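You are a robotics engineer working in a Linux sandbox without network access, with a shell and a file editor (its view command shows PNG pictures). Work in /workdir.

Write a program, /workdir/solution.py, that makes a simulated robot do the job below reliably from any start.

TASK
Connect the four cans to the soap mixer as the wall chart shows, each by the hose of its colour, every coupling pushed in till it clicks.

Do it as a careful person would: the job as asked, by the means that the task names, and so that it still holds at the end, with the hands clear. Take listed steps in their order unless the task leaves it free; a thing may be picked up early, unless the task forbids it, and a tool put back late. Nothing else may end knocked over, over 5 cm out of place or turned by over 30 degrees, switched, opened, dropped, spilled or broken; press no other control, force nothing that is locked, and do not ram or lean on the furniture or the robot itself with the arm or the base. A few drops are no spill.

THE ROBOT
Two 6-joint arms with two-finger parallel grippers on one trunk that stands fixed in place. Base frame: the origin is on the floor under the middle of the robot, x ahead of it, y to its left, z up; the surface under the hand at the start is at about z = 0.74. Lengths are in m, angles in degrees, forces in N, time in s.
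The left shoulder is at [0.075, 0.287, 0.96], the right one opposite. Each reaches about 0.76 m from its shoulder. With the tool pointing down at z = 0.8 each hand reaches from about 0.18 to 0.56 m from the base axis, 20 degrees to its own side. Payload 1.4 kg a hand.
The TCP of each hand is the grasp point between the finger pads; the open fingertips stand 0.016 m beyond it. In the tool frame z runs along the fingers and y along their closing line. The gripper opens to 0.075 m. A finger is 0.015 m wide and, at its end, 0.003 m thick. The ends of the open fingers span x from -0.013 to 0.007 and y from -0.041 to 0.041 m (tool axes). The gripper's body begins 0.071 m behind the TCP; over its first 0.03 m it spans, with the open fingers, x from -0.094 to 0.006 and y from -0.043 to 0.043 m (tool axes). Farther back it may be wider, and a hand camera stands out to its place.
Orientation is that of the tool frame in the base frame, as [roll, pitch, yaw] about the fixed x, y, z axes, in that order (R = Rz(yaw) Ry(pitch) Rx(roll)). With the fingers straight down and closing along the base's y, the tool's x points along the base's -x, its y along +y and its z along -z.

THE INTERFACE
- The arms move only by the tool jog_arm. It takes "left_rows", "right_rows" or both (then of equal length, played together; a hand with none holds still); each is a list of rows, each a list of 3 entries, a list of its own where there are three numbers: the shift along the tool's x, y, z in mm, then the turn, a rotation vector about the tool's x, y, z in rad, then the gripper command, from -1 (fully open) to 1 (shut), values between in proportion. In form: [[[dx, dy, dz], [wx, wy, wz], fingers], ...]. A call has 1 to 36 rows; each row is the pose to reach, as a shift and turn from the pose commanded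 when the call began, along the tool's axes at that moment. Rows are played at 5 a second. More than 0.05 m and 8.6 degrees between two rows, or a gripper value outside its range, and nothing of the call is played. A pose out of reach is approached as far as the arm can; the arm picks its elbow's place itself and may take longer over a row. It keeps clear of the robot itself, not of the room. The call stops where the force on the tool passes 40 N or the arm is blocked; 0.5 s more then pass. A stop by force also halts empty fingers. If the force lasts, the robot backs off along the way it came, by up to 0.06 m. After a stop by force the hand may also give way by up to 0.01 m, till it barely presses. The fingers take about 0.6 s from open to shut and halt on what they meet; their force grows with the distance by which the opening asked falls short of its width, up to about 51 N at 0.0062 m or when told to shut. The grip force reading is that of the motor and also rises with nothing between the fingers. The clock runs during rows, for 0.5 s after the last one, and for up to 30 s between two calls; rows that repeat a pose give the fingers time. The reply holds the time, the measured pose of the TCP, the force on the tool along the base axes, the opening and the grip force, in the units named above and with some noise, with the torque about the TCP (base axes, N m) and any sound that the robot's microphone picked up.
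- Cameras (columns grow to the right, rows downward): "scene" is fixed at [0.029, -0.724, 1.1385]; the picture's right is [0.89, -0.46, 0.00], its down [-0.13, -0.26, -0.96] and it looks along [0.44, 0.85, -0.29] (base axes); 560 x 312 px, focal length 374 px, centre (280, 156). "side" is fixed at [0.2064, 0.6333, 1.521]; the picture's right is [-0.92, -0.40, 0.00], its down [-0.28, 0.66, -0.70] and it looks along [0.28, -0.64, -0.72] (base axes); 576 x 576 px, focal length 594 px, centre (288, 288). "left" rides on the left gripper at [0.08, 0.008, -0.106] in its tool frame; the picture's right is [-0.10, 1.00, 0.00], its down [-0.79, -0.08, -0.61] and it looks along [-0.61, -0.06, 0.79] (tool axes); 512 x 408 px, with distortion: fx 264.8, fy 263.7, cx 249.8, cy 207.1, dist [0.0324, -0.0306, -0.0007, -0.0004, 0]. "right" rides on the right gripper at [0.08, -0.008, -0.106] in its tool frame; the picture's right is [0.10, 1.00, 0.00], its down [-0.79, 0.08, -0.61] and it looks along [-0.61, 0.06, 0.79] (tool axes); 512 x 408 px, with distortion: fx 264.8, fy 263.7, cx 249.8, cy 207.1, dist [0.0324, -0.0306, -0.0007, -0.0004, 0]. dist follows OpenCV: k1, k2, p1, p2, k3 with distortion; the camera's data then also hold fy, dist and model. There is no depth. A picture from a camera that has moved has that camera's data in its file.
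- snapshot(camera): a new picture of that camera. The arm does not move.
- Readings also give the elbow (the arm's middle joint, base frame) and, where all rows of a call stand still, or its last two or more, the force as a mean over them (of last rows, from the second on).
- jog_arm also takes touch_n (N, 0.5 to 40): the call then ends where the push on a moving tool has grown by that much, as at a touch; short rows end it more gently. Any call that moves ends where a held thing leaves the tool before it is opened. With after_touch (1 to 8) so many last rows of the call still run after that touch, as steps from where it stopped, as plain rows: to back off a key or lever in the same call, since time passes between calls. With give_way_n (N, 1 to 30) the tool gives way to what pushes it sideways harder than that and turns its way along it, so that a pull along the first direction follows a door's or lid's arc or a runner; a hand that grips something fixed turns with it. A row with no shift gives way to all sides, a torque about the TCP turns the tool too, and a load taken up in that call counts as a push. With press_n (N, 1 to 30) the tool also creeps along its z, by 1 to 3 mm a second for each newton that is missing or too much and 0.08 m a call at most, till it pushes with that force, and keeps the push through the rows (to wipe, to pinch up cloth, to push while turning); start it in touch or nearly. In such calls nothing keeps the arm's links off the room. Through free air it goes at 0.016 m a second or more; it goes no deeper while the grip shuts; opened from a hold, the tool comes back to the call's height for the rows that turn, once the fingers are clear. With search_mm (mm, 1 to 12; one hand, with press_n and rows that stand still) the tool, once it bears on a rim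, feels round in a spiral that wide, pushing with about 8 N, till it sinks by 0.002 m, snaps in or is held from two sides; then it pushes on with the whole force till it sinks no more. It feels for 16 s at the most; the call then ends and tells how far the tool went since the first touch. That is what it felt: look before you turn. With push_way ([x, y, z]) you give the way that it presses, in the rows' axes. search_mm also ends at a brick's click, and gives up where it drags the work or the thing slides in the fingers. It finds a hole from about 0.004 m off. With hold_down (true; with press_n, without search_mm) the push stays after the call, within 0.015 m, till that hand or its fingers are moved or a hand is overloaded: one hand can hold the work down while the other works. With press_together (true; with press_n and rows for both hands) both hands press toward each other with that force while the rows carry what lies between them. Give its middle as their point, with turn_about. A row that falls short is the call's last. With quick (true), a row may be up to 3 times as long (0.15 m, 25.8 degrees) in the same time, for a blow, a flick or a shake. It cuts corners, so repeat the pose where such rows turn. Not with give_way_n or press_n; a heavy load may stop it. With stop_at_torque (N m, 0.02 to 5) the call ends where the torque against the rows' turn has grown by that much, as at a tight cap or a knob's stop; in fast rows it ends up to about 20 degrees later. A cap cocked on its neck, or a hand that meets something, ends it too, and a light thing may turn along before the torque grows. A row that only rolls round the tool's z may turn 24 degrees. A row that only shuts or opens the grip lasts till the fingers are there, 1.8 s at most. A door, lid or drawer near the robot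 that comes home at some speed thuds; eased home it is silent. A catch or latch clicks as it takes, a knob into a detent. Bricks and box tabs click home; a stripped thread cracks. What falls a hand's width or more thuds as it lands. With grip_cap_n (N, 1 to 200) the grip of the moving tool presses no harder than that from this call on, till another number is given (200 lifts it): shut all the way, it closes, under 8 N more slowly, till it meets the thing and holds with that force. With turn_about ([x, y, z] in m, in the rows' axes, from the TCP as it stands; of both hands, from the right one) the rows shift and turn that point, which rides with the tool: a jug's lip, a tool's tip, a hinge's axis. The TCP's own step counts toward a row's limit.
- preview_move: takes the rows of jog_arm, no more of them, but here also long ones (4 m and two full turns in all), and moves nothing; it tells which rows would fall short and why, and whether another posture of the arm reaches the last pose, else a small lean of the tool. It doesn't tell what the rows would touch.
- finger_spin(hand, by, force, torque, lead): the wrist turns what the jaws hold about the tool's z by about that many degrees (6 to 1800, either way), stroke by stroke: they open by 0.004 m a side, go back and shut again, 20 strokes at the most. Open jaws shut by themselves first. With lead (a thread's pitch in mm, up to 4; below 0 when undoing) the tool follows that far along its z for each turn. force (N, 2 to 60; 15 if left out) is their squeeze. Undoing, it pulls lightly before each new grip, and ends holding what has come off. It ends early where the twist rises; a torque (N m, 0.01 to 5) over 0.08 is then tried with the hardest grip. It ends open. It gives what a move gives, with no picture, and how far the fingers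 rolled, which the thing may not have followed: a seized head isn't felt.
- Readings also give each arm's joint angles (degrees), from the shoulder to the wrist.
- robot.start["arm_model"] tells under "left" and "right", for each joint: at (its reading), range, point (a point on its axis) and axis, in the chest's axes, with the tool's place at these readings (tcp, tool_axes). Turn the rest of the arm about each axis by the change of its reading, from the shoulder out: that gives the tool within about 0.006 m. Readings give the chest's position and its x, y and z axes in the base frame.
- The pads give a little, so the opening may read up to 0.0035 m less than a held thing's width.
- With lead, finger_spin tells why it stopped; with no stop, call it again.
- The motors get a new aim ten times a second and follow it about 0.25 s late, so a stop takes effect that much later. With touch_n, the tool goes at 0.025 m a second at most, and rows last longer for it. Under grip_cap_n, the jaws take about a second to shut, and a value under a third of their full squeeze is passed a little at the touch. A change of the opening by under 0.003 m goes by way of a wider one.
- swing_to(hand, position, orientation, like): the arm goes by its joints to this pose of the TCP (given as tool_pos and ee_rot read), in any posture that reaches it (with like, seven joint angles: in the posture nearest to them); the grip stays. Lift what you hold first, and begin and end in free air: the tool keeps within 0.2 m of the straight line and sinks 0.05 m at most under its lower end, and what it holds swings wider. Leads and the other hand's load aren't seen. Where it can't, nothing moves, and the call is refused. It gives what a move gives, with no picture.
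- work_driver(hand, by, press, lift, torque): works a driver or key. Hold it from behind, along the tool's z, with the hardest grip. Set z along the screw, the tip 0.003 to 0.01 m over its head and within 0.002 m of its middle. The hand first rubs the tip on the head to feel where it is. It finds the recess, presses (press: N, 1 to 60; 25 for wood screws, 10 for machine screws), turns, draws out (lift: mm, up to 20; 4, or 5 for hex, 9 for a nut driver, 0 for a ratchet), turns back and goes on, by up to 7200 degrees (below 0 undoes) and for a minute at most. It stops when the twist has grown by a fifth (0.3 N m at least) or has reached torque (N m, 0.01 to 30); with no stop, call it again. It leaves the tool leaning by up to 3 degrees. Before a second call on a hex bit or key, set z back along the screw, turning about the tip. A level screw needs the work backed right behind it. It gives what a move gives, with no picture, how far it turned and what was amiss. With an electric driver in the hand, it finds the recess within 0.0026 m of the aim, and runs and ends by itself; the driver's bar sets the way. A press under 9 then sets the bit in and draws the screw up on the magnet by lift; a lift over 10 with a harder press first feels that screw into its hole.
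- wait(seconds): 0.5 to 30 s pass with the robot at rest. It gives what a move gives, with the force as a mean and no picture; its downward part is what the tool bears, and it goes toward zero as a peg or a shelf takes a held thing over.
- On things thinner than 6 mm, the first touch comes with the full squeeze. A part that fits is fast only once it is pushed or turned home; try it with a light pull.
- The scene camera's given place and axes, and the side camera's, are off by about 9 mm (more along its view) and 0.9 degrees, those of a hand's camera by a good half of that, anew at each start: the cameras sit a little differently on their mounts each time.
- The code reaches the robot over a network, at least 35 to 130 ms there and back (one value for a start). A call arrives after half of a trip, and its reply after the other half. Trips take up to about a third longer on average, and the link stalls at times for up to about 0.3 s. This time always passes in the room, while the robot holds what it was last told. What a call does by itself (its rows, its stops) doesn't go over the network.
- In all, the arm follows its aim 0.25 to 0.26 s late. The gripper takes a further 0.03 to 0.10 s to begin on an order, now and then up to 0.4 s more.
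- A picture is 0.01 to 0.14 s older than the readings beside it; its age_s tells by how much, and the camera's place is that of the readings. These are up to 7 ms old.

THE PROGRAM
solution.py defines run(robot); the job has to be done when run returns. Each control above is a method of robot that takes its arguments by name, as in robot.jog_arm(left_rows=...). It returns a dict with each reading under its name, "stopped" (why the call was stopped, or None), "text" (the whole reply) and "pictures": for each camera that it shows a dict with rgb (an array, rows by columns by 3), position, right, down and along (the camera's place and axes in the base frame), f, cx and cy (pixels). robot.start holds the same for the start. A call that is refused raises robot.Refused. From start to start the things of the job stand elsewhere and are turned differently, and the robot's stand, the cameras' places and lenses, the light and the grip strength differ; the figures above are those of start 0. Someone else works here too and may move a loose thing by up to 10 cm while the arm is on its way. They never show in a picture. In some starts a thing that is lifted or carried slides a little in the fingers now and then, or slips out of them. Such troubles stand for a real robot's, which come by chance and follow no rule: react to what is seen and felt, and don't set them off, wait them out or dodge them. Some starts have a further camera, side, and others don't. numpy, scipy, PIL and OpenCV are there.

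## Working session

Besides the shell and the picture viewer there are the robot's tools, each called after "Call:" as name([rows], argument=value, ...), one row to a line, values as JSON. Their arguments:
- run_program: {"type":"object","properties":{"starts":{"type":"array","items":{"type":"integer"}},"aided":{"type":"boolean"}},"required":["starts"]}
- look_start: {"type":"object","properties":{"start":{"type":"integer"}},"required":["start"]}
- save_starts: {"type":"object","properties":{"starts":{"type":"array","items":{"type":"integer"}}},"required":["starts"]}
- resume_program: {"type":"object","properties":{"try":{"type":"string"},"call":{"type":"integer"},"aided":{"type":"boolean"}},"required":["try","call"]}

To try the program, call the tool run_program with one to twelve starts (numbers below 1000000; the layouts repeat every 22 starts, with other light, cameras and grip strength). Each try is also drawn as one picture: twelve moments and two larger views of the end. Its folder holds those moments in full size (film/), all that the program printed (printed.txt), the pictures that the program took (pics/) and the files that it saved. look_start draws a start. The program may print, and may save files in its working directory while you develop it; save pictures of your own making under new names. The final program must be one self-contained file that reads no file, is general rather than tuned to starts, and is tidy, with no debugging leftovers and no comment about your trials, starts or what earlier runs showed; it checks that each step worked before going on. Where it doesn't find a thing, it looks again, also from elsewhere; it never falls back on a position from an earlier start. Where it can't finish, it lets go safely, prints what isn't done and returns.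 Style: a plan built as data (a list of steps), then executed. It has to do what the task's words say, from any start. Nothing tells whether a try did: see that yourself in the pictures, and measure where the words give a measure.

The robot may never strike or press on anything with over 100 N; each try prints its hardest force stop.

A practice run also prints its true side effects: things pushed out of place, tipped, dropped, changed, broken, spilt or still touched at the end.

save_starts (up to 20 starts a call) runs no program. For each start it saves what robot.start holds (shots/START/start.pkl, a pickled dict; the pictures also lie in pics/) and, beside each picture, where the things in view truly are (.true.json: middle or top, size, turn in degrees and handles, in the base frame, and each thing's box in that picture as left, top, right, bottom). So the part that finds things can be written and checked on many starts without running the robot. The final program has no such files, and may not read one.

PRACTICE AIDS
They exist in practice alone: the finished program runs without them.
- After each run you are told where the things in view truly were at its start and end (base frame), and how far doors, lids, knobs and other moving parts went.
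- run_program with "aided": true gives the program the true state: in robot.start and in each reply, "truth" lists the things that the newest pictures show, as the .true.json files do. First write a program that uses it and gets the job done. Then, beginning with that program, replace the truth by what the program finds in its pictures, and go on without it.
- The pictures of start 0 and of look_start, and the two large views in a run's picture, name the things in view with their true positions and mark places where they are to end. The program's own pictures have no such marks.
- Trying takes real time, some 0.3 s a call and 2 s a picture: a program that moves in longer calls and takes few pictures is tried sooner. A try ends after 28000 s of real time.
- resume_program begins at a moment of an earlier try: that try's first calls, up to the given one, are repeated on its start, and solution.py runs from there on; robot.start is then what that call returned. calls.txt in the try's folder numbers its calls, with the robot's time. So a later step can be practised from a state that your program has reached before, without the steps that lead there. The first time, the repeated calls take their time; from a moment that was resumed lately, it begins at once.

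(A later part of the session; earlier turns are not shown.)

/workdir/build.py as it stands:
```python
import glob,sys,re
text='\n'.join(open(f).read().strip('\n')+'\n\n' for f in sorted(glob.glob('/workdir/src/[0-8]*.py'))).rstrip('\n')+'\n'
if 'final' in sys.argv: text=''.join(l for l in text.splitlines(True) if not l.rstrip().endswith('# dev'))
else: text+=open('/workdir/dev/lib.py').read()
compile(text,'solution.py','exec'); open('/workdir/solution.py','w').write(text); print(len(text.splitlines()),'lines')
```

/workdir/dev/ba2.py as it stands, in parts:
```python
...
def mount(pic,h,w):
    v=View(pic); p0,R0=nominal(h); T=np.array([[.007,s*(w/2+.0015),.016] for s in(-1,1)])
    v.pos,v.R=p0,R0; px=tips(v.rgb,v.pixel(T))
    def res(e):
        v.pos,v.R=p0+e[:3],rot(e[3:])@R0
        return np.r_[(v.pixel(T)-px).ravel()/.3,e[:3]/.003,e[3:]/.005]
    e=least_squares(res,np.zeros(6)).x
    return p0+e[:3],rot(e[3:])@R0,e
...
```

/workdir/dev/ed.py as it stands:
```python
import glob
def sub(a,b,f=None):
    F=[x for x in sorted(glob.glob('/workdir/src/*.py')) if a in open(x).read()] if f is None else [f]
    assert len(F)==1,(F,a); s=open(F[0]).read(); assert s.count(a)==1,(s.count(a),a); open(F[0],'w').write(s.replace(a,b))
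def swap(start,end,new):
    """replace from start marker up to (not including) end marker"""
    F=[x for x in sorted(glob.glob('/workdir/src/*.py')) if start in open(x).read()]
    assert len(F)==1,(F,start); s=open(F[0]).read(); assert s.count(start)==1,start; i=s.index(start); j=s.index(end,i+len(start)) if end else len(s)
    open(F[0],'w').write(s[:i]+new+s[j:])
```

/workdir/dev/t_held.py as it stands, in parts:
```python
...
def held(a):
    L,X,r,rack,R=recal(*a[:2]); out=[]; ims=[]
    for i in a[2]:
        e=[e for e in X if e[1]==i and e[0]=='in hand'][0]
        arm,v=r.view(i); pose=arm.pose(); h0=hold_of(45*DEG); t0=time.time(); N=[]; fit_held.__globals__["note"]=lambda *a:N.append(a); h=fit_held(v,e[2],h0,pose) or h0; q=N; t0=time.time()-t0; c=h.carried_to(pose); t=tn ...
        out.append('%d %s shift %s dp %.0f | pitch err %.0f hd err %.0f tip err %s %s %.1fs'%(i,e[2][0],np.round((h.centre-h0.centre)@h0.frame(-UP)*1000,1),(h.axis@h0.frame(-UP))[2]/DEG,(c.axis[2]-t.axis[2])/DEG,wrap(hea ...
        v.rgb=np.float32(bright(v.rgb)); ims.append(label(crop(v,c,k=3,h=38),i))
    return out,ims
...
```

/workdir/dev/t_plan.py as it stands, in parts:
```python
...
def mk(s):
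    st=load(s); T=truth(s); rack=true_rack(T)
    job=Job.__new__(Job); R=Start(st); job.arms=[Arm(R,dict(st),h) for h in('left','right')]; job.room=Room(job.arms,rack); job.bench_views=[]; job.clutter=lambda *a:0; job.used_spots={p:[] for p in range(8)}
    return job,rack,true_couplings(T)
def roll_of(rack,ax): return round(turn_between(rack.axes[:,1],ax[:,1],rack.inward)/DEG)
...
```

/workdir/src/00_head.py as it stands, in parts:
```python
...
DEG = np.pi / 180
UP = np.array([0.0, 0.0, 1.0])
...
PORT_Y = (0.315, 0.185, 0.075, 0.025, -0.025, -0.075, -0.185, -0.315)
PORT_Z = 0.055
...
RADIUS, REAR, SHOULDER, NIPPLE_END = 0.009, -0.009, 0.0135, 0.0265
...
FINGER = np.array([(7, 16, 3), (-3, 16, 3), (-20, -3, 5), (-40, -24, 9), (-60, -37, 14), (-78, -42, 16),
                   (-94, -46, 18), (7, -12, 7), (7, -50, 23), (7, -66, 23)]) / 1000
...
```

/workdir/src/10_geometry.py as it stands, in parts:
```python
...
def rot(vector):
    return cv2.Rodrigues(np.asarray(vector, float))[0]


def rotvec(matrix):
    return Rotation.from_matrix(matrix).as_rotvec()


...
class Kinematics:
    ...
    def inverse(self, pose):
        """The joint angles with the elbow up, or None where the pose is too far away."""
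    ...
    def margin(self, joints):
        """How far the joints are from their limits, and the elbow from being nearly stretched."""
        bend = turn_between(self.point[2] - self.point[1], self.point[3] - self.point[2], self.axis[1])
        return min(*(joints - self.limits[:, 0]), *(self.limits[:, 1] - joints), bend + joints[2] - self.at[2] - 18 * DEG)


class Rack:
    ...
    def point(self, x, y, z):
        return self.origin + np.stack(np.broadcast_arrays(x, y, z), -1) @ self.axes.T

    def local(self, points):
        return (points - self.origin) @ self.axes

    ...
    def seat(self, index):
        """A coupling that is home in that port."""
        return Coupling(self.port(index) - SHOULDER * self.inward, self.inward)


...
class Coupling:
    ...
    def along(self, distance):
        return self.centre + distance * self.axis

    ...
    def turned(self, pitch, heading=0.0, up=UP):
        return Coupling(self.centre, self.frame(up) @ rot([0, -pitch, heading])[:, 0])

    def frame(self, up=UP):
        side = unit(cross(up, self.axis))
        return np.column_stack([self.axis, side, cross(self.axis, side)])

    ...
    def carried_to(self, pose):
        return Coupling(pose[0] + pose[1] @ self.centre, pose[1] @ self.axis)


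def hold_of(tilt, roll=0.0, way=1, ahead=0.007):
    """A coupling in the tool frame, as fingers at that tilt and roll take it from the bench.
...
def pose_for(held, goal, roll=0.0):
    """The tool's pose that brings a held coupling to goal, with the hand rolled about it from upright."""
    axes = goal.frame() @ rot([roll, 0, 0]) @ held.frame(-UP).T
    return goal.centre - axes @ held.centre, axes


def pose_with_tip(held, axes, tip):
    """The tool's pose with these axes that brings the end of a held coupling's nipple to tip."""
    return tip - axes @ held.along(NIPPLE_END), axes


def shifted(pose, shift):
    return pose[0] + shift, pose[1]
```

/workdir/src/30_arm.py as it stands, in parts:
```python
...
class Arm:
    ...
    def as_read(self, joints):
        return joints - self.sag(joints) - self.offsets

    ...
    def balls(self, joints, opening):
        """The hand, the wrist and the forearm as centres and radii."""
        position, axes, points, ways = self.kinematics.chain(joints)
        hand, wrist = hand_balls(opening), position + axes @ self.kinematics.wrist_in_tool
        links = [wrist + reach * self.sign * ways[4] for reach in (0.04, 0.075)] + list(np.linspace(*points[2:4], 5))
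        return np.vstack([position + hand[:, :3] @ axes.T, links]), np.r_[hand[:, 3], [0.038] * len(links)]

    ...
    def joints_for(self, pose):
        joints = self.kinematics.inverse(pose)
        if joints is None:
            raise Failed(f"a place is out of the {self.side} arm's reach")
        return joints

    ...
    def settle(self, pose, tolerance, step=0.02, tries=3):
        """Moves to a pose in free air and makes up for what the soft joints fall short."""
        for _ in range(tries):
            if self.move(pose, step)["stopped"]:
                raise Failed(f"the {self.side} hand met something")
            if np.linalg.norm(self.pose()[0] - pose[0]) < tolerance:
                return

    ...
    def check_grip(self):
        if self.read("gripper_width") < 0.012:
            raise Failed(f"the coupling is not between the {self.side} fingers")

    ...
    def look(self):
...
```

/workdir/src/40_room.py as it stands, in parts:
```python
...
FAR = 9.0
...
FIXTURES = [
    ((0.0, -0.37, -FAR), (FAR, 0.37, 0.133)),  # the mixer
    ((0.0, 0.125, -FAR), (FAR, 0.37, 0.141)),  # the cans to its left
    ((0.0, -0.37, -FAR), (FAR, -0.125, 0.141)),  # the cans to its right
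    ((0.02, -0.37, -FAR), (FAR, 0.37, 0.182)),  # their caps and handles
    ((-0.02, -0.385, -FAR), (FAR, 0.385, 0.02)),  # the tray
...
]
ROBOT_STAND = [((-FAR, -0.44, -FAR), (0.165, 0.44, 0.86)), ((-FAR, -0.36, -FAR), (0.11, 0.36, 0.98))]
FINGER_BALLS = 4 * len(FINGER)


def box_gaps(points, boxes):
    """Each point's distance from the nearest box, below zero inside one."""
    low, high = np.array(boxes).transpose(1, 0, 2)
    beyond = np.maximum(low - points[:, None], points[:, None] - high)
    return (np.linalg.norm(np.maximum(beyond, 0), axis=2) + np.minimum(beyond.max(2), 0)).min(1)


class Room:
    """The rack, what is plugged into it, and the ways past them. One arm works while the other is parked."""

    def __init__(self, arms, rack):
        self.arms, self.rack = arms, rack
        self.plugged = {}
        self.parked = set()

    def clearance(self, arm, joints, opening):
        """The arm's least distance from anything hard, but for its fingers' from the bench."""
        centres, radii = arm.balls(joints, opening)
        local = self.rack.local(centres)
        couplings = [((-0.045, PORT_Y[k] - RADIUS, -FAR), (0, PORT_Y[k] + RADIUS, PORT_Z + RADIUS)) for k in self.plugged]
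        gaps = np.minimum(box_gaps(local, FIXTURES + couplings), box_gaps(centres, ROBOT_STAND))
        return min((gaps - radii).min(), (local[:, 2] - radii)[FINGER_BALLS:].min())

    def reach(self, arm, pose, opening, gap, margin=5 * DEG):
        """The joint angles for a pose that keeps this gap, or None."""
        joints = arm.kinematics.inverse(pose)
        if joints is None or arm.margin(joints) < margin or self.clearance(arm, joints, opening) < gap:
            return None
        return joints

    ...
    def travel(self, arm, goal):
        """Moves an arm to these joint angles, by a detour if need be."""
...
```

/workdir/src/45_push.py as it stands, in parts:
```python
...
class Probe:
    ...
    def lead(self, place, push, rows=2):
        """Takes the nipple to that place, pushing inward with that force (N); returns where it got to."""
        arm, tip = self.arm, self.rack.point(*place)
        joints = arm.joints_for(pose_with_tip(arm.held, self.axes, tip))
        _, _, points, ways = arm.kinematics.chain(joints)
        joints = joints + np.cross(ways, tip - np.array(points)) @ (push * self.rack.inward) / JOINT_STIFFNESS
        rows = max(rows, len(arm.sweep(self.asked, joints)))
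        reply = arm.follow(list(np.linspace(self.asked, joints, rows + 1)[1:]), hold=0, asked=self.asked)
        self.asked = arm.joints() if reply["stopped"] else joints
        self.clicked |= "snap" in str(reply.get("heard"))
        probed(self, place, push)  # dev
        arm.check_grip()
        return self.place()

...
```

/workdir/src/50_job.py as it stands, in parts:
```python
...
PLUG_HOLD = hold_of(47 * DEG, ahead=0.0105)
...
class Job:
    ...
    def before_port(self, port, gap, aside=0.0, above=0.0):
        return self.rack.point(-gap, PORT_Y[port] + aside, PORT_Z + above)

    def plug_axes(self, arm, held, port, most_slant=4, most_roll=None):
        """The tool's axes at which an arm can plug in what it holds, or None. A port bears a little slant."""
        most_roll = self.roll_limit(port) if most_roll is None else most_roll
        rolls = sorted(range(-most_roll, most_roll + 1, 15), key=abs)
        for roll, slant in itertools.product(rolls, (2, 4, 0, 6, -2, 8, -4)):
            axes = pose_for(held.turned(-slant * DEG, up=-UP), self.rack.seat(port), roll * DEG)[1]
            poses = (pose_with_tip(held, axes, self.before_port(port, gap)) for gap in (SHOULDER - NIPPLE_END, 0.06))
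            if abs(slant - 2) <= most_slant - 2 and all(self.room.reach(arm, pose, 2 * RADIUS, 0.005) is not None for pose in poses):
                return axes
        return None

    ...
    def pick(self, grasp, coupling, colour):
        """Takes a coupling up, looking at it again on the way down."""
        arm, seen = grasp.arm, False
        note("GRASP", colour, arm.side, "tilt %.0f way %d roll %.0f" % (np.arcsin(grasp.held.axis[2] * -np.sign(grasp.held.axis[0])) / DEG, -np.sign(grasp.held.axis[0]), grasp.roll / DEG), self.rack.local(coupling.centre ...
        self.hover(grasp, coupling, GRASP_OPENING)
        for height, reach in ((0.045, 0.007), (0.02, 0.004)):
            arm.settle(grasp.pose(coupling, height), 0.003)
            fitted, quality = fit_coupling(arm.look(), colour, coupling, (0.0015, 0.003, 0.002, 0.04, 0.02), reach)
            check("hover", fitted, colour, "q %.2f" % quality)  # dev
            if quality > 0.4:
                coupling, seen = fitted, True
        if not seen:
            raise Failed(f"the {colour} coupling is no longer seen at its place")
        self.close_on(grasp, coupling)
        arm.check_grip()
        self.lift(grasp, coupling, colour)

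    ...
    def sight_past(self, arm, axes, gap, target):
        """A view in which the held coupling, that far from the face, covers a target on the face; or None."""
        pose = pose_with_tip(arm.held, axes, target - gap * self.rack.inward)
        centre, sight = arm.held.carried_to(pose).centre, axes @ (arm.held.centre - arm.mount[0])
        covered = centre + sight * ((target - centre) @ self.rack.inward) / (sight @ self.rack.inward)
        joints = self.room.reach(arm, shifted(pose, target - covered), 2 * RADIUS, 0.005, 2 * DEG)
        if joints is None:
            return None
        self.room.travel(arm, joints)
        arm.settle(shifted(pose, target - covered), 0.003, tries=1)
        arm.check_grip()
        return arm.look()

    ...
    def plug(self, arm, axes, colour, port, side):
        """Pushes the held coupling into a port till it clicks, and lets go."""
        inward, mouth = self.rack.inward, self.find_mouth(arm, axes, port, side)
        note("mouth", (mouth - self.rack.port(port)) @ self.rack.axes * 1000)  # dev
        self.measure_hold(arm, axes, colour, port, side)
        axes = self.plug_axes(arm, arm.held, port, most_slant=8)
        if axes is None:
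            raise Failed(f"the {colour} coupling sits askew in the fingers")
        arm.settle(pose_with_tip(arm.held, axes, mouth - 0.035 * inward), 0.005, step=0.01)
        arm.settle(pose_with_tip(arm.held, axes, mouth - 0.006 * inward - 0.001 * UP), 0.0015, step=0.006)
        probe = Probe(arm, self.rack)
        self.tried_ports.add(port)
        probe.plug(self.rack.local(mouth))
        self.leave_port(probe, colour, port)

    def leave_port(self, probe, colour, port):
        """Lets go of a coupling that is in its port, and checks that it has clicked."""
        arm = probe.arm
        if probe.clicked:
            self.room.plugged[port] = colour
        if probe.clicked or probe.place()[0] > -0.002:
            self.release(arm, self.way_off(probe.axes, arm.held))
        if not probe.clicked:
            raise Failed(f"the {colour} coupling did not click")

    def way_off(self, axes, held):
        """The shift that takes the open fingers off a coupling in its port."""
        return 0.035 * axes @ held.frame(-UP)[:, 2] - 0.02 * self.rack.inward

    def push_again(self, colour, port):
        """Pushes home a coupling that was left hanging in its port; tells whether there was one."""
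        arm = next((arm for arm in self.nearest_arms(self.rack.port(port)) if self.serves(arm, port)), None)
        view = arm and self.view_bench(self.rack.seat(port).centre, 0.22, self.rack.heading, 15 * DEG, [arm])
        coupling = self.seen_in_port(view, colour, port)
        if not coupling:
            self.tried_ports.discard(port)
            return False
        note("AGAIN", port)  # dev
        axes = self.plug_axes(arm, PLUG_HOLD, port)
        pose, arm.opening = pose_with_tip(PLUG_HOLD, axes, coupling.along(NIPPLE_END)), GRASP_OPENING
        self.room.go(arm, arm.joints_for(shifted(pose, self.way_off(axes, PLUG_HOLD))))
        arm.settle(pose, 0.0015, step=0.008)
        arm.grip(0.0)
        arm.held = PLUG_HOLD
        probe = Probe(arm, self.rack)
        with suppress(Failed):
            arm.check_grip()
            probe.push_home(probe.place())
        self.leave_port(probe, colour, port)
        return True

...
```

View /workdir/runs/013_start8/film.png

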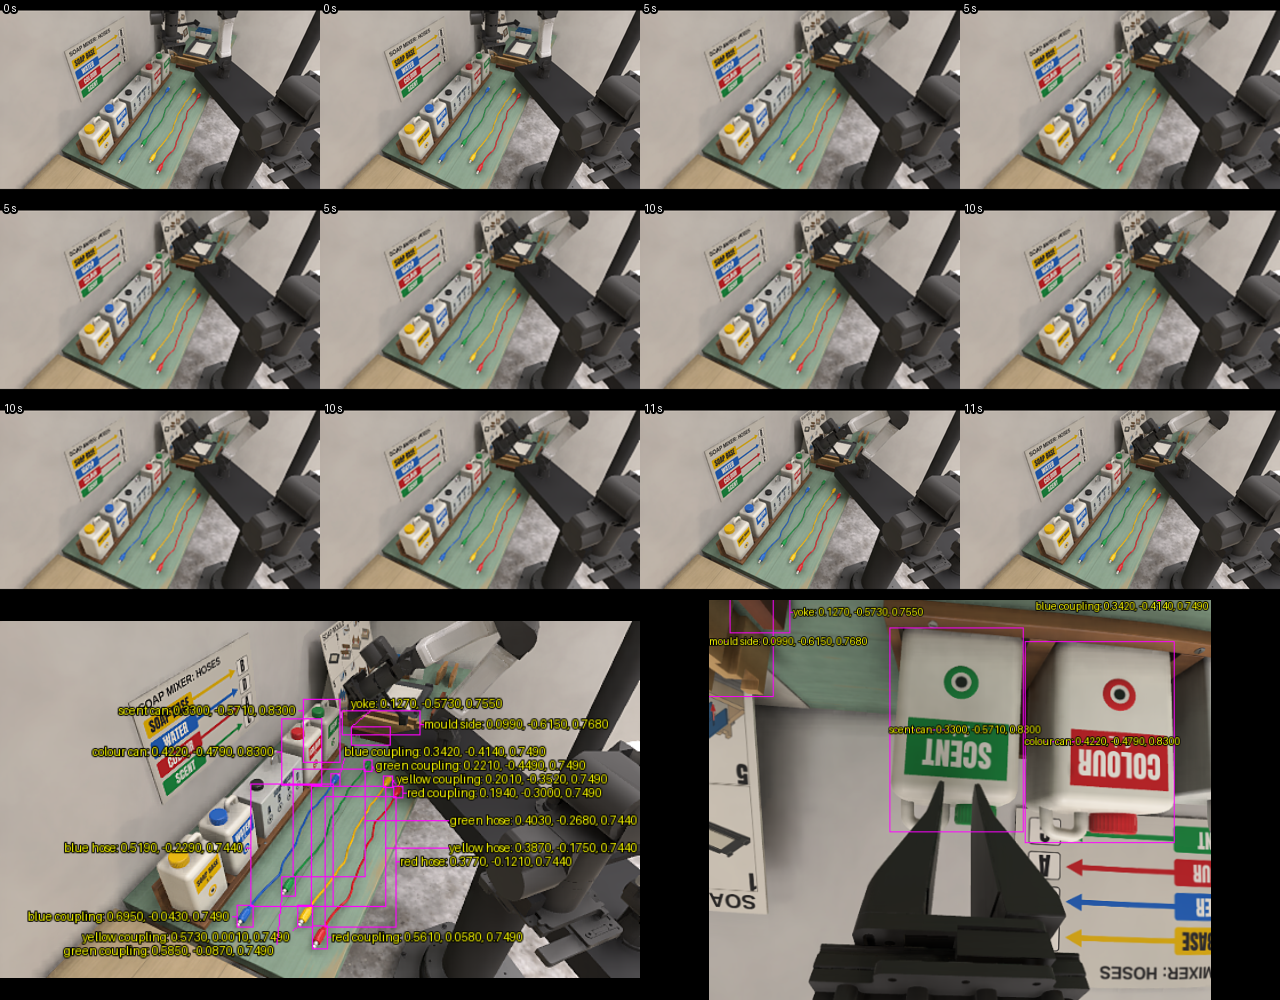

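```bash
cd /workdir/dev && cat > t_8.py <<'E'
from t_plan import *
import re
job,rack,cs=mk(8); a=job.arms[1]; h=hold_of(45*DEG)
def P(roll,gap,yaw=0,h=h,slant=2): return pose_with_tip(h,rot(yaw*DEG*UP)@pose_for(h.turned(-slant*DEG,up=-UP),rack.seat(7),roll*DEG)[1],rack.point(-gap,PORT_Y[7],PORT_Z))
def info(p):
    j=a.kinematics.inverse(p); c,r=a.balls(j,.018); g=box_gaps(c,[((-9,-.42,-9),(.16,.42,.86))])-r; g2=box_gaps(c,ROBOT_STAND[1:])-r; f=box_gaps(rack.local(c),FIXTURES)-r; b=(rack.local(c)[:,2]-r)[FINGER_BALLS:]
    return g,g2,f,b,a.margin(j)/DEG
if __name__=='__main__':
  R={}
  for l in open('/workdir/runs/013_start8/notes.txt'):
    m=re.match(r'(-?\d+) (-?\d+) (-?[\d.]+) (.*)',l)
    if m:
        g=info(P(int(m[1]),float(m[3]),int(m[2])))[0]; R.setdefault((m[1],m[2]),[]).append('%s%d/%d'%('+' if 'every' in m[4] or 'another' in m[4] else 'x',g.min()*1000,g[56]*1000))
  for k in R: print(k,*R[k])
  for roll in (45,30,0,-15,-30,-45,-60,-75):
    for yaw in (0,-4,-8,4):
        g,g2,f,b,m=info(P(roll,.008,yaw)); f2=info(P(roll,-.013,yaw))[2]
        print(roll,yaw,'stand %d (%d) upper %d fix %d (%d) bench %d margin %d'%(g.min()*1000,g.argmin(),g2.min()*1000,f2.min()*1000,f2.argmin(),b.min()*1000,m))
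E
python3 t_8.py
```

```text
('0', '0') x-4/188 x-10/181 x-14/176 x-18/172 x-21/167 x-25/163 x-28/159 x-35/150 x-42/142
('-30', '0') +3/204 x-2/198 x-5/194 x-9/190 x-12/186 x-16/182 x-20/178 x-27/170 x-34/163
('-45', '0') +7/214 +1/208 x-1/204 x-5/200 x-8/197 x-12/193 x-15/189 x-22/182 x-30/175
('-60', '0') +11/221 +5/215 +1/211 x-1/208 x-5/204 x-8/201 x-12/197 x-19/190 x-26/183
('-75', '0') +14/223 +8/217 +4/213 +1/209 +-2/206 x-5/202 x-9/199 x-16/191 x-23/184
('-90', '0') x16/218 x10/212 x6/208 x3/204 x0/201 x-3/197 x-7/194 x-14/187 x-21/179
('30', '0') x-4/181 x-11/174 x-15/169 x-18/165 x-22/160 x-25/155 x-29/151 x-36/142 x-43/133
('60', '0') x-5/187 x-12/180 x-17/176 x-20/171 x-24/167 x-27/162 x-31/158 x-38/150 x-45/141
('-60', '-4') +21/229 +15/223 +12/219 +8/216 +4/212 +1/208 x-2/205 x-9/198 x-16/190
45 0 stand -21 (61) upper 51 fix 4 (15) bench 45 margin 17
45 -4 stand -21 (62) upper 50 fix 7 (15) bench 46 margin 13
45 -8 stand -12 (62) upper 44 fix 10 (16) bench 46 margin 10
45 4 stand -16 (61) upper 54 fix 1 (15) bench 45 margin 21
30 0 stand -20 (62) upper 51 fix 4 (5) bench 51 margin 13
30 -4 stand -18 (62) upper 41 fix 6 (26) bench 51 margin 11
30 -8 stand -9 (62) upper 31 fix 7 (26) bench 51 margin 9
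30 4 stand -21 (61) upper 53 fix 0 (25) bench 51 margin 16
0 0 stand -20 (62) upper 33 fix 8 (15) bench 58 margin 10
0 -4 stand -11 (62) upper 34 fix 7 (15) bench 58 margin 10
0 -8 stand -1 (62) upper 37 fix 7 (15) bench 58 margin 11
0 4 stand -18 (62) upper 33 fix 7 (35) bench 58 margin 10
-15 0 stand -15 (62) upper 42 fix 4 (15) bench 55 margin 11
-15 -4 stand -6 (62) upper 50 fix 1 (15) bench 55 margin 13
-15 -8 stand 3 (62) upper 59 fix -2 (15) bench 55 margin 14
-15 4 stand -22 (62) upper 35 fix 7 (5) bench 55 margin 10
-30 0 stand -11 (62) upper 52 fix -3 (16) bench 51 margin 13
-30 -4 stand -1 (62) upper 56 fix -6 (16) bench 51 margin 16
-30 -8 stand 8 (62) upper 62 fix -6 (16) bench 51 margin 19
-30 4 stand -20 (62) upper 49 fix 2 (16) bench 51 margin 11
-45 0 stand -7 (62) upper 53 fix -3 (26) bench 46 margin 17
-45 -4 stand 2 (62) upper 58 fix -9 (16) bench 46 margin 20
-45 -8 stand 12 (62) upper 65 fix -16 (16) bench 46 margin 25
-45 4 stand -16 (62) upper 51 fix 1 (26) bench 46 margin 13
-60 0 stand -3 (62) upper 54 fix -3 (36) bench 40 margin 20
-60 -4 stand 6 (62) upper 60 fix -10 (16) bench 40 margin 21
-60 -8 stand 17 (62) upper 69 fix -18 (16) bench 40 margin 19
-60 4 stand -13 (62) upper 51 fix 2 (36) bench 40 margin 16
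-75 0 stand 0 (62) upper 56 fix -3 (36) bench 26 margin 13
-75 -4 stand 9 (62) upper 63 fix -11 (16) bench 26 margin 10
-75 -8 stand 20 (62) upper 71 fix -18 (16) bench 26 margin 8
-75 4 stand -10 (62) upper 51 fix 3 (36) bench 26 margin 4
```

```bash
cd /workdir/dev && cp -r ../src src_017 && python3 - <<'E'
from ed import *
sub("((-FAR, -0.44, -FAR), (0.165, 0.44, 0.86))","((-FAR, -0.425, -FAR), (0.16, 0.425, 0.86))")
swap("    def clearance(self, arm","    def reach(self",'''    def clearance(self, arm, joints, opening):
        """The arm's least distance from anything hard, but for its fingers' from the bench."""
        centres, radii = arm.balls(joints, opening)
        local = self.rack.local(centres)
        couplings = [((-0.045, PORT_Y[k] - RADIUS, -FAR), (0, PORT_Y[k] + RADIUS, PORT_Z + RADIUS)) for k in self.plugged]
        return min((box_gaps(local, FIXTURES + couplings) - radii).min(), (local[:, 2] - radii)[FINGER_BALLS:].min(),
                   stand_gap(arm, joints, opening))

''')
sub('''class Room:
''','''def stand_gap(arm, joints, opening):
    """The arm's least distance from the robot's own stand, truly or as the robot reckons it."""
    centres, radii = arm.balls(joints, opening)
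    gap = (box_gaps(centres, ROBOT_STAND) - radii).min()
    if gap > 0.03:
        return gap
    reckoned = arm.balls(arm.as_read(joints), opening)[0] - arm.kinematics.base_shift
    return min(gap, (box_gaps(reckoned, ROBOT_STAND) - radii).min())


def plugging_pose(arm, held, axes, tip):
    """The tool's pose that brings a held nipple to tip, swung aside from these axes as the robot's stand demands."""
    for turn in np.arange(0, 40, 0.5) * DEG * np.sign((axes @ held.axis)[1]):
        pose = pose_with_tip(held, rot(turn * UP) @ axes, tip)
        joints = arm.kinematics.inverse(pose)
        if joints is None or stand_gap(arm, joints, 2 * RADIUS) > PORT_GAP:
            break
    return pose


class Room:
''')
sub("FINGER_BALLS = 4 * len(FINGER)\n","FINGER_BALLS = 4 * len(FINGER)\nPORT_GAP = 0.005  # the least clearance while plugging\n")
sub("joints = arm.joints_for(pose_with_tip(arm.held, self.axes, tip))","joints = arm.joints_for(plugging_pose(arm, arm.held, self.axes, tip))")
sub("poses = (pose_with_tip(held, axes, self.before_port","poses = (plugging_pose(arm, held, axes, self.before_port")
sub("all(self.room.reach(arm, pose, 2 * RADIUS, 0.005) is not None","all(self.room.reach(arm, pose, 2 * RADIUS, PORT_GAP) is not None")
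swap("        pose = pose_with_tip(arm.held, axes, target - gap * self.rack.inward)","        arm.check_grip()\n        return arm.look()",'''        inward = self.rack.inward
        pose = plugging_pose(arm, arm.held, axes, target - gap * inward)
        for _ in range(2):
            coupling, sight = arm.held.carried_to(pose), pose[1] @ (arm.held.centre - arm.mount[0])
            covered = coupling.centre + sight * ((target - coupling.centre) @ inward) / (sight @ inward)
            pose = plugging_pose(arm, arm.held, axes, coupling.along(NIPPLE_END) + target - covered)
        joints = self.room.reach(arm, pose, 2 * RADIUS, PORT_GAP, 2 * DEG)
        if joints is None:
            return None
        self.room.travel(arm, joints)
        arm.settle(pose, 0.003, tries=1)
''')
sub("arm.settle(pose_with_tip(arm.held, axes, mouth - 0.035","arm.settle(plugging_pose(arm, arm.held, axes, mouth - 0.035")
sub("arm.settle(pose_with_tip(arm.held, axes, mouth - 0.006","arm.settle(plugging_pose(arm, arm.held, axes, mouth - 0.006")
sub("pose, arm.opening = pose_with_tip(PLUG_HOLD, axes,","pose, arm.opening = plugging_pose(arm, PLUG_HOLD, axes,")
swap("    def way_off(self","    def push_again(",'''    def way_off(self, arm, pose, held):
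        """The shift that takes the open fingers off a coupling in its port: up and, where there is room, back."""
        way, back = 0.035 * pose[1] @ held.frame(-UP)[:, 2], -0.02 * self.rack.inward
        ways = [way + back + aside * self.rack.axes[:, 1] for aside in (0, 0.015, -0.015, 0.03, -0.03)]
        return next((way for way in ways if self.room.reach(arm, shifted(pose, way), 2 * RADIUS, PORT_GAP, 0) is not None), way)

''')
sub("self.way_off(probe.axes, arm.held)","self.way_off(arm, arm.pose(), arm.held)")
sub("self.way_off(axes, PLUG_HOLD)","self.way_off(arm, pose, PLUG_HOLD)")
E
python3 t_plan.py 8 0 6 12; cat > t_8b.py <<'E'
from t_plan import *
job,rack,cs=mk(8)
for a in job.arms:
 for p in range(8):
  for h in (hold_of(45*DEG),PLUG_HOLD):
    ax=job.plug_axes(a,h,p)
    if ax is not None: print(a.side,p,roll_of(rack,ax),[round(np.linalg.norm(rotvec(plugging_pose(a,h,ax,job.before_port(p,g))[1]@ax.T))/DEG,1) for g in(-.013,0,.006,.035,.06)])
E
python3 t_8b.py; cd ..; python3 build.py
```

```text
8 . . . . . . . .|45 0 0 0 0 0 0 0|y:R47/0|y:r-15f/0|b:R47/-8|b:r0f/8|r:R45/0|r:r-15f/0|g:R45/0|g:r0/0 0.6
0 0 0 0 0 0 0 -15 .|. 15 0 0 0 0 0 0|y:l0/0|y:L45/0|b:l-15/0|b:L47/8|r:R45/0|r:L47/0|g:L45/0|g:r0/0 0.2
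6 0 0 0 0 0 0 -15 .|. 15 0 0 0 0 0 0|y:l0/0|y:L45/0|b:l0f/-16|b:L45/8|r:R45/0|r:L45/0|g:R45/0|g:R45/0 0.2
12 0 0 0 0 0 0 0 0|. . 15 0 0 0 0 0|y:L45/0|y:L45/0|b:L45/-8|b:L45/8|r:L45/0|r:L45/0|g:L45/0|g:L45/0 0.1
right 0 45 [np.float64(0.0), np.float64(0.0), np.float64(0.0), np.float64(0.0), np.float64(0.0)]
right 1 0 [np.float64(0.0), np.float64(0.0), np.float64(0.0), np.float64(0.0), np.float64(0.0)]
right 1 0 [np.float64(0.0), np.float64(0.0), np.float64(0.0), np.float64(0.0), np.float64(0.0)]
right 2 0 [np.float64(0.0), np.float64(0.0), np.float64(0.0), np.float64(0.0), np.float64(0.0)]
right 2 0 [np.float64(0.0), np.float64(0.0), np.float64(0.0), np.float64(0.0), np.float64(0.0)]
right 3 0 [np.float64(0.0), np.float64(0.0), np.float64(0.0), np.float64(0.0), np.float64(0.0)]
right 3 0 [np.float64(0.0), np.float64(0.0), np.float64(0.0), np.float64(0.0), np.float64(0.0)]
right 4 0 [np.float64(0.0), np.float64(0.0), np.float64(0.0), np.float64(0.0), np.float64(0.0)]
right 4 0 [np.float64(0.0), np.float64(0.0), np.float64(0.0), np.float64(0.0), np.float64(0.0)]
right 5 0 [np.float64(0.0), np.float64(0.0), np.float64(0.0), np.float64(0.0), np.float64(0.0)]
right 5 0 [np.float64(0.0), np.float64(0.0), np.float64(0.0), np.float64(0.0), np.float64(0.0)]
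right 6 0 [np.float64(0.0), np.float64(0.0), np.float64(0.0), np.float64(0.0), np.float64(0.0)]
right 6 0 [np.float64(0.0), np.float64(0.0), np.float64(0.0), np.float64(0.0), np.float64(0.0)]
right 7 0 [np.float64(5.0), np.float64(8.5), np.float64(10.5), np.float64(18.0), np.float64(24.0)]
right 7 0 [np.float64(6.0), np.float64(9.5), np.float64(11.0), np.float64(18.5), np.float64(24.5)]
1674 lines
```

Call:
run_program(starts=[8,30,20,21], aided=true)

```text
start 8: the program ran to its end; ended at 798 s after 578 calls; force stops 0; side effects: none; picture: runs/018_start8/film.png
truly, at the start (base frame, m): yellow hose middle [0.387, -0.175, 0.744]; yellow coupling middle [0.573, 0.001, 0.749], turned -47.0 degrees; yellow coupling middle [0.201, -0.352, 0.749], turned 133.0 degrees; blue hose middle [0.519, -0.229, 0.744]; blue coupling middle [0.695, -0.043, 0.749], turned -44.0 degrees; blue coupling middle [0.342, -0.414, 0.749], turned 136.0 degrees; red hose middle [0.377, -0.121, 0.744]; red coupling middle [0.561, 0.058, 0.749], turned -46.0 degrees; red coupling middle [0.194, -0.3, 0.749], turned 134.0 degrees; green hose middle [0.403, -0.268, 0.744]; green coupling middle [0.585, -0.087, 0.749], turned -45.0 degrees; green coupling middle [0.221, -0.449, 0.749], turned 135.0 degrees; colour can middle [0.422, -0.479, 0.83], turned -135.0 degrees; scent can middle [0.33, -0.571, 0.83], turned -135.0 degrees; soap mixer middle [0.553, -0.348, 0.826], turned -135.0 degrees; yoke middle [0.127, -0.573, 0.755], turned -135.0 degrees
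truly, at the end (base frame, m): yellow hose middle [0.556, -0.105, 0.769]; yellow coupling middle [0.736, -0.086, 0.795], turned -133.0 degrees; yellow coupling middle [0.532, -0.292, 0.795], turned -135.0 degrees; blue hose middle [0.474, -0.183, 0.764]; blue coupling middle [0.645, -0.179, 0.795], turned -135.0 degrees; blue coupling middle [0.461, -0.362, 0.795], turned -135.0 degrees; red hose middle [0.4, -0.256, 0.768]; red coupling middle [0.567, -0.256, 0.795], turned -135.0 degrees; red coupling middle [0.384, -0.44, 0.795], turned -135.0 degrees; green hose middle [0.315, -0.338, 0.754]; green coupling middle [0.497, -0.327, 0.795], turned -135.0 degrees; green coupling middle [0.238, -0.541, 0.749], turned -173.0 degrees; scent can middle [0.332, -0.57, 0.83], turned -136.0 degrees; colour can middle [0.424, -0.479, 0.83], turned -135.0 degrees; yoke middle [0.127, -0.573, 0.755], turned -135.0 degrees; mould side middle [0.099, -0.615, 0.768], turned 135.0 degrees
Not done: plug the green hose into its can (the green coupling did not click).
calls 579 snaps 7 troubles 3 pops 0 lays 4 cpu 44

start 30: the program ran to its end; ended at 934 s after 669 calls; force stops 0; side effects: none; picture: runs/018_start30/film.png
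truly, at the start (base frame, m): yellow hose middle [0.387, -0.175, 0.744]; yellow coupling middle [0.573, 0.001, 0.749], turned -47.0 degrees; yellow coupling middle [0.201, -0.352, 0.749], turned 133.0 degrees; blue hose middle [0.519, -0.229, 0.744]; blue coupling middle [0.695, -0.043, 0.749], turned -44.0 degrees; blue coupling middle [0.342, -0.414, 0.749], turned 136.0 degrees; red hose middle [0.377, -0.121, 0.744]; red coupling middle [0.561, 0.058, 0.749], turned -46.0 degrees; red coupling middle [0.194, -0.3, 0.749], turned 134.0 degrees; green hose middle [0.403, -0.268, 0.744]; green coupling middle [0.585, -0.087, 0.749], turned -45.0 degrees; green coupling middle [0.221, -0.449, 0.749], turned 135.0 degrees; colour can middle [0.422, -0.479, 0.83], turned -135.0 degrees; scent can middle [0.331, -0.571, 0.83], turned -135.0 degrees; soap mixer middle [0.553, -0.348, 0.826], turned -135.0 degrees; yoke middle [0.127, -0.573, 0.755], turned -135.0 degrees
truly, at the end (base frame, m): yellow hose middle [0.558, -0.103, 0.769]; yellow coupling middle [0.737, -0.087, 0.795], turned -134.0 degrees; yellow coupling middle [0.531, -0.291, 0.795], turned -136.0 degrees; blue hose middle [0.475, -0.182, 0.765]; blue coupling middle [0.645, -0.179, 0.795], turned -135.0 degrees; blue coupling middle [0.461, -0.362, 0.795], turned -135.0 degrees; red hose middle [0.397, -0.258, 0.767]; red coupling middle [0.567, -0.256, 0.795], turned -135.0 degrees; red coupling middle [0.383, -0.44, 0.795], turned -135.0 degrees; green hose middle [0.319, -0.333, 0.754]; green coupling middle [0.497, -0.327, 0.795], turned -135.0 degrees; green coupling middle [0.253, -0.533, 0.75], turned -160.0 degrees; scent can middle [0.333, -0.57, 0.83], turned -135.0 degrees; colour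 can middle [0.423, -0.48, 0.83], turned -135.0 degrees; yoke middle [0.127, -0.573, 0.755], turned -135.0 degrees; mould side middle [0.099, -0.615, 0.768], turned 135.0 degrees
Not done: plug the green hose into its can (the green coupling did not click).
calls 670 snaps 7 troubles 3 pops 0 lays 4 cpu 50

start 20: the program ran to its end; ended at 628 s after 419 calls; force stops 0; side effects: none; picture: runs/018_start20/film.png
truly, at the start (base frame, m): yellow hose middle [0.352, 0.081, 0.744]; yellow coupling middle [0.343, 0.337, 0.749], turned 2.0 degrees; yellow coupling middle [0.361, -0.176, 0.749], turned -178.0 degrees; blue hose middle [0.47, -0.063, 0.744]; blue coupling middle [0.45, 0.193, 0.749], turned 4.0 degrees; blue coupling middle [0.49, -0.319, 0.749], turned -176.0 degrees; red hose middle [0.322, 0.008, 0.744]; red coupling middle [0.312, 0.265, 0.749], turned 2.0 degrees; red coupling middle [0.332, -0.248, 0.749], turned -178.0 degrees; green hose middle [0.482, 0.111, 0.744]; green coupling middle [0.488, 0.367, 0.749], turned -1.0 degrees; green coupling middle [0.474, -0.145, 0.75], turned 177.0 degrees; yoke middle [0.445, -0.415, 0.755], turned -90.0 degrees; scent can middle [0.587, -0.27, 0.83], turned -90.0 degrees; mould side middle [0.455, -0.465, 0.768], turned 180.0 degrees; mould side middle [0.455, -0.515, 0.768], turned 0.0 degrees
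truly, at the end (base frame, m): yellow hose middle [0.418, 0.221, 0.766]; yellow coupling middle [0.532, 0.36, 0.795], turned -90.0 degrees; yellow coupling middle [0.532, 0.07, 0.795], turned -90.0 degrees; blue hose middle [0.415, 0.108, 0.763]; blue coupling middle [0.532, 0.229, 0.794], turned -90.0 degrees; blue coupling middle [0.532, -0.03, 0.794], turned -90.0 degrees; red hose middle [0.413, -0.002, 0.766]; red coupling middle [0.532, 0.12, 0.794], turned -90.0 degrees; red coupling middle [0.532, -0.139, 0.794], turned -91.0 degrees; green hose middle [0.419, -0.117, 0.764]; green coupling middle [0.532, 0.02, 0.795], turned -90.0 degrees; green coupling middle [0.531, -0.27, 0.794], turned -90.0 degrees; mould side middle [0.455, -0.465, 0.768], turned 180.0 degrees; strainer lid middle [0.223, 0.645, 0.758], turned -90.0 degrees; mould side middle [0.455, -0.515, 0.768], turned 0.0 degrees; yoke middle [0.445, -0.415, 0.755], turned -90.0 degrees
calls 420 snaps 8 troubles 0 pops 0 lays 1 cpu 35

start 21: the program ran to its end; ended at 627 s after 414 calls; force stops 0; side effects: none; picture: runs/018_start21/film.png
truly, at the start (base frame, m): yellow hose middle [0.301, -0.011, 0.744]; yellow coupling middle [0.298, 0.246, 0.749], turned 1.0 degrees; yellow coupling middle [0.304, -0.267, 0.749], turned -179.0 degrees; blue hose middle [0.443, -0.069, 0.744]; blue coupling middle [0.433, 0.187, 0.749], turned 2.0 degrees; blue coupling middle [0.452, -0.326, 0.749], turned -178.0 degrees; red hose middle [0.249, 0.038, 0.744]; red coupling middle [0.261, 0.294, 0.749], turned -3.0 degrees; red coupling middle [0.236, -0.219, 0.749], turned 177.0 degrees; green hose middle [0.336, 0.09, 0.744]; green coupling middle [0.318, 0.346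, 0.749], turned 4.0 degrees; green coupling middle [0.354, -0.166, 0.749], turned -176.0 degrees; colour can middle [0.537, -0.14, 0.83], turned -90.0 degrees; soap mixer middle [0.538, 0.045, 0.826], turned -90.0 degrees; water can middle [0.537, 0.23, 0.83], turned -90.0 degrees; scent can middle [0.537, -0.27, 0.83], turned -90.0 degrees
truly, at the end (base frame, m): yellow hose middle [0.368, 0.221, 0.765]; yellow coupling middle [0.482, 0.361, 0.794], turned -90.0 degrees; yellow coupling middle [0.482, 0.07, 0.794], turned -90.0 degrees; blue hose middle [0.364, 0.109, 0.764]; blue coupling middle [0.482, 0.231, 0.795], turned -90.0 degrees; blue coupling middle [0.482, -0.03, 0.795], turned -90.0 degrees; red hose middle [0.363, -0.002, 0.766]; red coupling middle [0.482, 0.12, 0.794], turned -91.0 degrees; red coupling middle [0.482, -0.14, 0.794], turned -90.0 degrees; green hose middle [0.369, -0.118, 0.763]; green coupling middle [0.482, 0.02, 0.794], turned -91.0 degrees; green coupling middle [0.482, -0.27, 0.794], turned -91.0 degrees; filling spout middle [0.33, 0.627, 0.793], turned -90.0 degrees; mould side middle [0.405, -0.465, 0.768], turned 180.0 degrees; mould side middle [0.405, -0.515, 0.768], turned 0.0 degrees; yoke middle [0.395, -0.415, 0.755], turned -90.0 degrees
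calls 415 snaps 8 troubles 0 pops 0 lays 3 cpu 34
```

```bash
cd /workdir; ls; wc -l src/*; cat src/40_room* 
```

```text
build.py
dev
pics
runs
shots
solution.py
src
start0
view
   50 src/00_head.py
  190 src/10_geometry.py
  143 src/20_vision.py
  190 src/22_couplings.py
   48 src/24_chart.py
  218 src/30_arm.py
  140 src/40_room.py
   73 src/45_push.py
  491 src/50_job.py
   59 src/60_run.py
 1602 total

# ---------------------------------------------------------------- keeping clear

FAR = 9.0
# Boxes (lowest corner, highest corner) in the rack's frame.
FIXTURES = [
    ((0.0, -0.37, -FAR), (FAR, 0.37, 0.133)),  # the mixer
    ((0.0, 0.125, -FAR), (FAR, 0.37, 0.141)),  # the cans to its left
    ((0.0, -0.37, -FAR), (FAR, -0.125, 0.141)),  # the cans to its right
    ((0.02, -0.37, -FAR), (FAR, 0.37, 0.182)),  # their caps and handles
    ((-0.02, -0.385, -FAR), (FAR, 0.385, 0.02)),  # the tray
    ((WALL_X, -FAR, -FAR), (FAR, FAR, FAR)),  # the wall
    ((-FAR, 0.52, -FAR), (FAR, FAR, 0.12)),  # the workplace to the left
    ((-FAR, -FAR, -FAR), (FAR, -0.44, 0.03)),  # the workplace to the right, rising in steps
    ((-FAR, -FAR, -FAR), (FAR, -0.48, 0.07)),
    ((-0.05, -FAR, -FAR), (FAR, -0.6, 0.4)),
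]
ROBOT_STAND = [((-FAR, -0.425, -FAR), (0.16, 0.425, 0.86)), ((-FAR, -0.36, -FAR), (0.11, 0.36, 0.98))]
FINGER_BALLS = 4 * len(FINGER)
PORT_GAP = 0.005  # the least clearance while plugging


def box_gaps(points, boxes):
    """Each point's distance from the nearest box, below zero inside one."""
    low, high = np.array(boxes).transpose(1, 0, 2)
    beyond = np.maximum(low - points[:, None], points[:, None] - high)
    return (np.linalg.norm(np.maximum(beyond, 0), axis=2) + np.minimum(beyond.max(2), 0)).min(1)


def stand_gap(arm, joints, opening):
    """The arm's least distance from the robot's own stand, truly or as the robot reckons it."""
    centres, radii = arm.balls(joints, opening)
    gap = (box_gaps(centres, ROBOT_STAND) - radii).min()
    if gap > 0.03:
        return gap
    reckoned = arm.balls(arm.as_read(joints), opening)[0] - arm.kinematics.base_shift
    return min(gap, (box_gaps(reckoned, ROBOT_STAND) - radii).min())


def plugging_pose(arm, held, axes, tip):
    """The tool's pose that brings a held nipple to tip, swung aside from these axes as the robot's stand demands."""
    for turn in np.arange(0, 40, 0.5) * DEG * np.sign((axes @ held.axis)[1]):
        pose = pose_with_tip(held, rot(turn * UP) @ axes, tip)
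        joints = arm.kinematics.inverse(pose)
        if joints is None or stand_gap(arm, joints, 2 * RADIUS) > PORT_GAP:
            break
    return pose


class Room:
    """The rack, what is plugged into it, and the ways past them. One arm works while the other is parked."""

    def __init__(self, arms, rack):
        self.arms, self.rack = arms, rack
        self.plugged = {}
        self.parked = set()

    def clearance(self, arm, joints, opening):
        """The arm's least distance from anything hard, but for its fingers' from the bench."""
        centres, radii = arm.balls(joints, opening)
        local = self.rack.local(centres)
        couplings = [((-0.045, PORT_Y[k] - RADIUS, -FAR), (0, PORT_Y[k] + RADIUS, PORT_Z + RADIUS)) for k in self.plugged]
        return min((box_gaps(local, FIXTURES + couplings) - radii).min(), (local[:, 2] - radii)[FINGER_BALLS:].min(),
                   stand_gap(arm, joints, opening))

    def reach(self, arm, pose, opening, gap, margin=5 * DEG):
        """The joint angles for a pose that keeps this gap, or None."""
        joints = arm.kinematics.inverse(pose)
        if joints is None or arm.margin(joints) < margin or self.clearance(arm, joints, opening) < gap:
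            return None
        return joints

    def route_gap(self, arm, corners):
        """The least clearance along a route, where passing low over the hoses counts as a small one."""
        path = np.vstack([np.linspace(a, b, 10)[1:] for a, b in zip(corners, corners[1:])])
        heights = [arm.kinematics.forward(joints)[0][2] for joints in [corners[0], *path]]
        dip = min(heights[0], heights[-1], BENCH_Z + 0.1) - min(heights)
        return min([self.clearance(arm, joints, arm.opening) for joints in path] + [0.035 - dip])

    def travel(self, arm, goal):
        """Moves an arm to these joint angles, by a detour if need be."""
        start = arm.joints()

        def drawn_back(joints):
            pose = arm.kinematics.forward(joints)
            ways = (up * UP - back * self.rack.inward for up, back in ((0.05, 0.05), (0.1, 0.0), (0.0, 0.08), (0.17, 0.05)))
            found = (self.reach(arm, shifted(pose, way), arm.opening, 0.0, DEG) for way in ways)
            return [[]] + [[corner] for corner in found if corner is not None]

        wanted = min(0.02, *(self.clearance(arm, joints, arm.opening) - 0.002 for joints in (start, goal)))
        routes = []
        for first, last in itertools.product(drawn_back(start), drawn_back(goal)):
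            corners = [start, *first, *last, goal]
            routes.append((self.route_gap(arm, corners), corners))
            if routes[-1][0] >= wanted:
                break
        gap, corners = max(routes, key=lambda route: route[0])
        note("travel", arm.side, len(corners), "gap %.3f of %.3f" % (gap, wanted), np.round(goal / DEG))  # dev
        if gap < min(wanted, 0.0):
            raise Failed(f"the {arm.side} arm finds no free way")
        self.parked.discard(arm)
        if arm.follow([joints for a, b in zip(corners, corners[1:]) for joints in arm.sweep(a, b)])["stopped"]:
            raise Failed(f"the {arm.side} arm was stopped on its way")

    def park(self, arm):
        if arm not in self.parked:
            arm.opening = FULL_OPENING
            pose = np.array([0.27, 0.47 * arm.sign, 1.03]), tool_axes(0.0, 25 * DEG)
            self.travel(arm, arm.kinematics.inverse(pose))
            self.parked.add(arm)

    def go(self, arm, goal):
        for other in self.arms:
            if other is not arm:
                self.park(other)
        self.travel(arm, goal)

    def viewpoint(self, arm, target, distance, heading, tilt, gap=0.025):
        """Joint angles from which the hand's camera sees target, as nearly as asked as may be, or None."""
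        sight = np.array([-np.sin(19 * DEG), 0, np.cos(19 * DEG)])
        changes = itertools.product(np.arange(-120, 121, 15) * DEG, np.arange(-20, 41, 10) * DEG,
                                    np.arange(-30, 31, 15) * DEG, (-0.15, 0, 0.15, 0.3))
        for turn, lean, roll, farther in sorted(changes, key=lambda change: np.abs(change) @ [0.5, 1.5, 1.5, 2]):
            axes = tool_axes(heading + turn, tilt + lean, roll)
            position = target - axes @ (distance * (1 + farther) * sight + arm.mount[0])
            joints = self.reach(arm, (position, axes), FULL_OPENING, gap) if position[2] > BENCH_Z + 0.09 else None
            if joints is not None:
                return joints
        return None

    def look_at(self, arms, target, distance, heading, tilt, gap=0.025):
        """A view of target by the first of these arms that can take one, or None."""
        for arm in arms:
            joints = self.viewpoint(arm, target, distance, heading, tilt, gap)
            if joints is not None:
                arm.opening = FULL_OPENING
                self.go(arm, joints)
                return arm.look()
        return None
```

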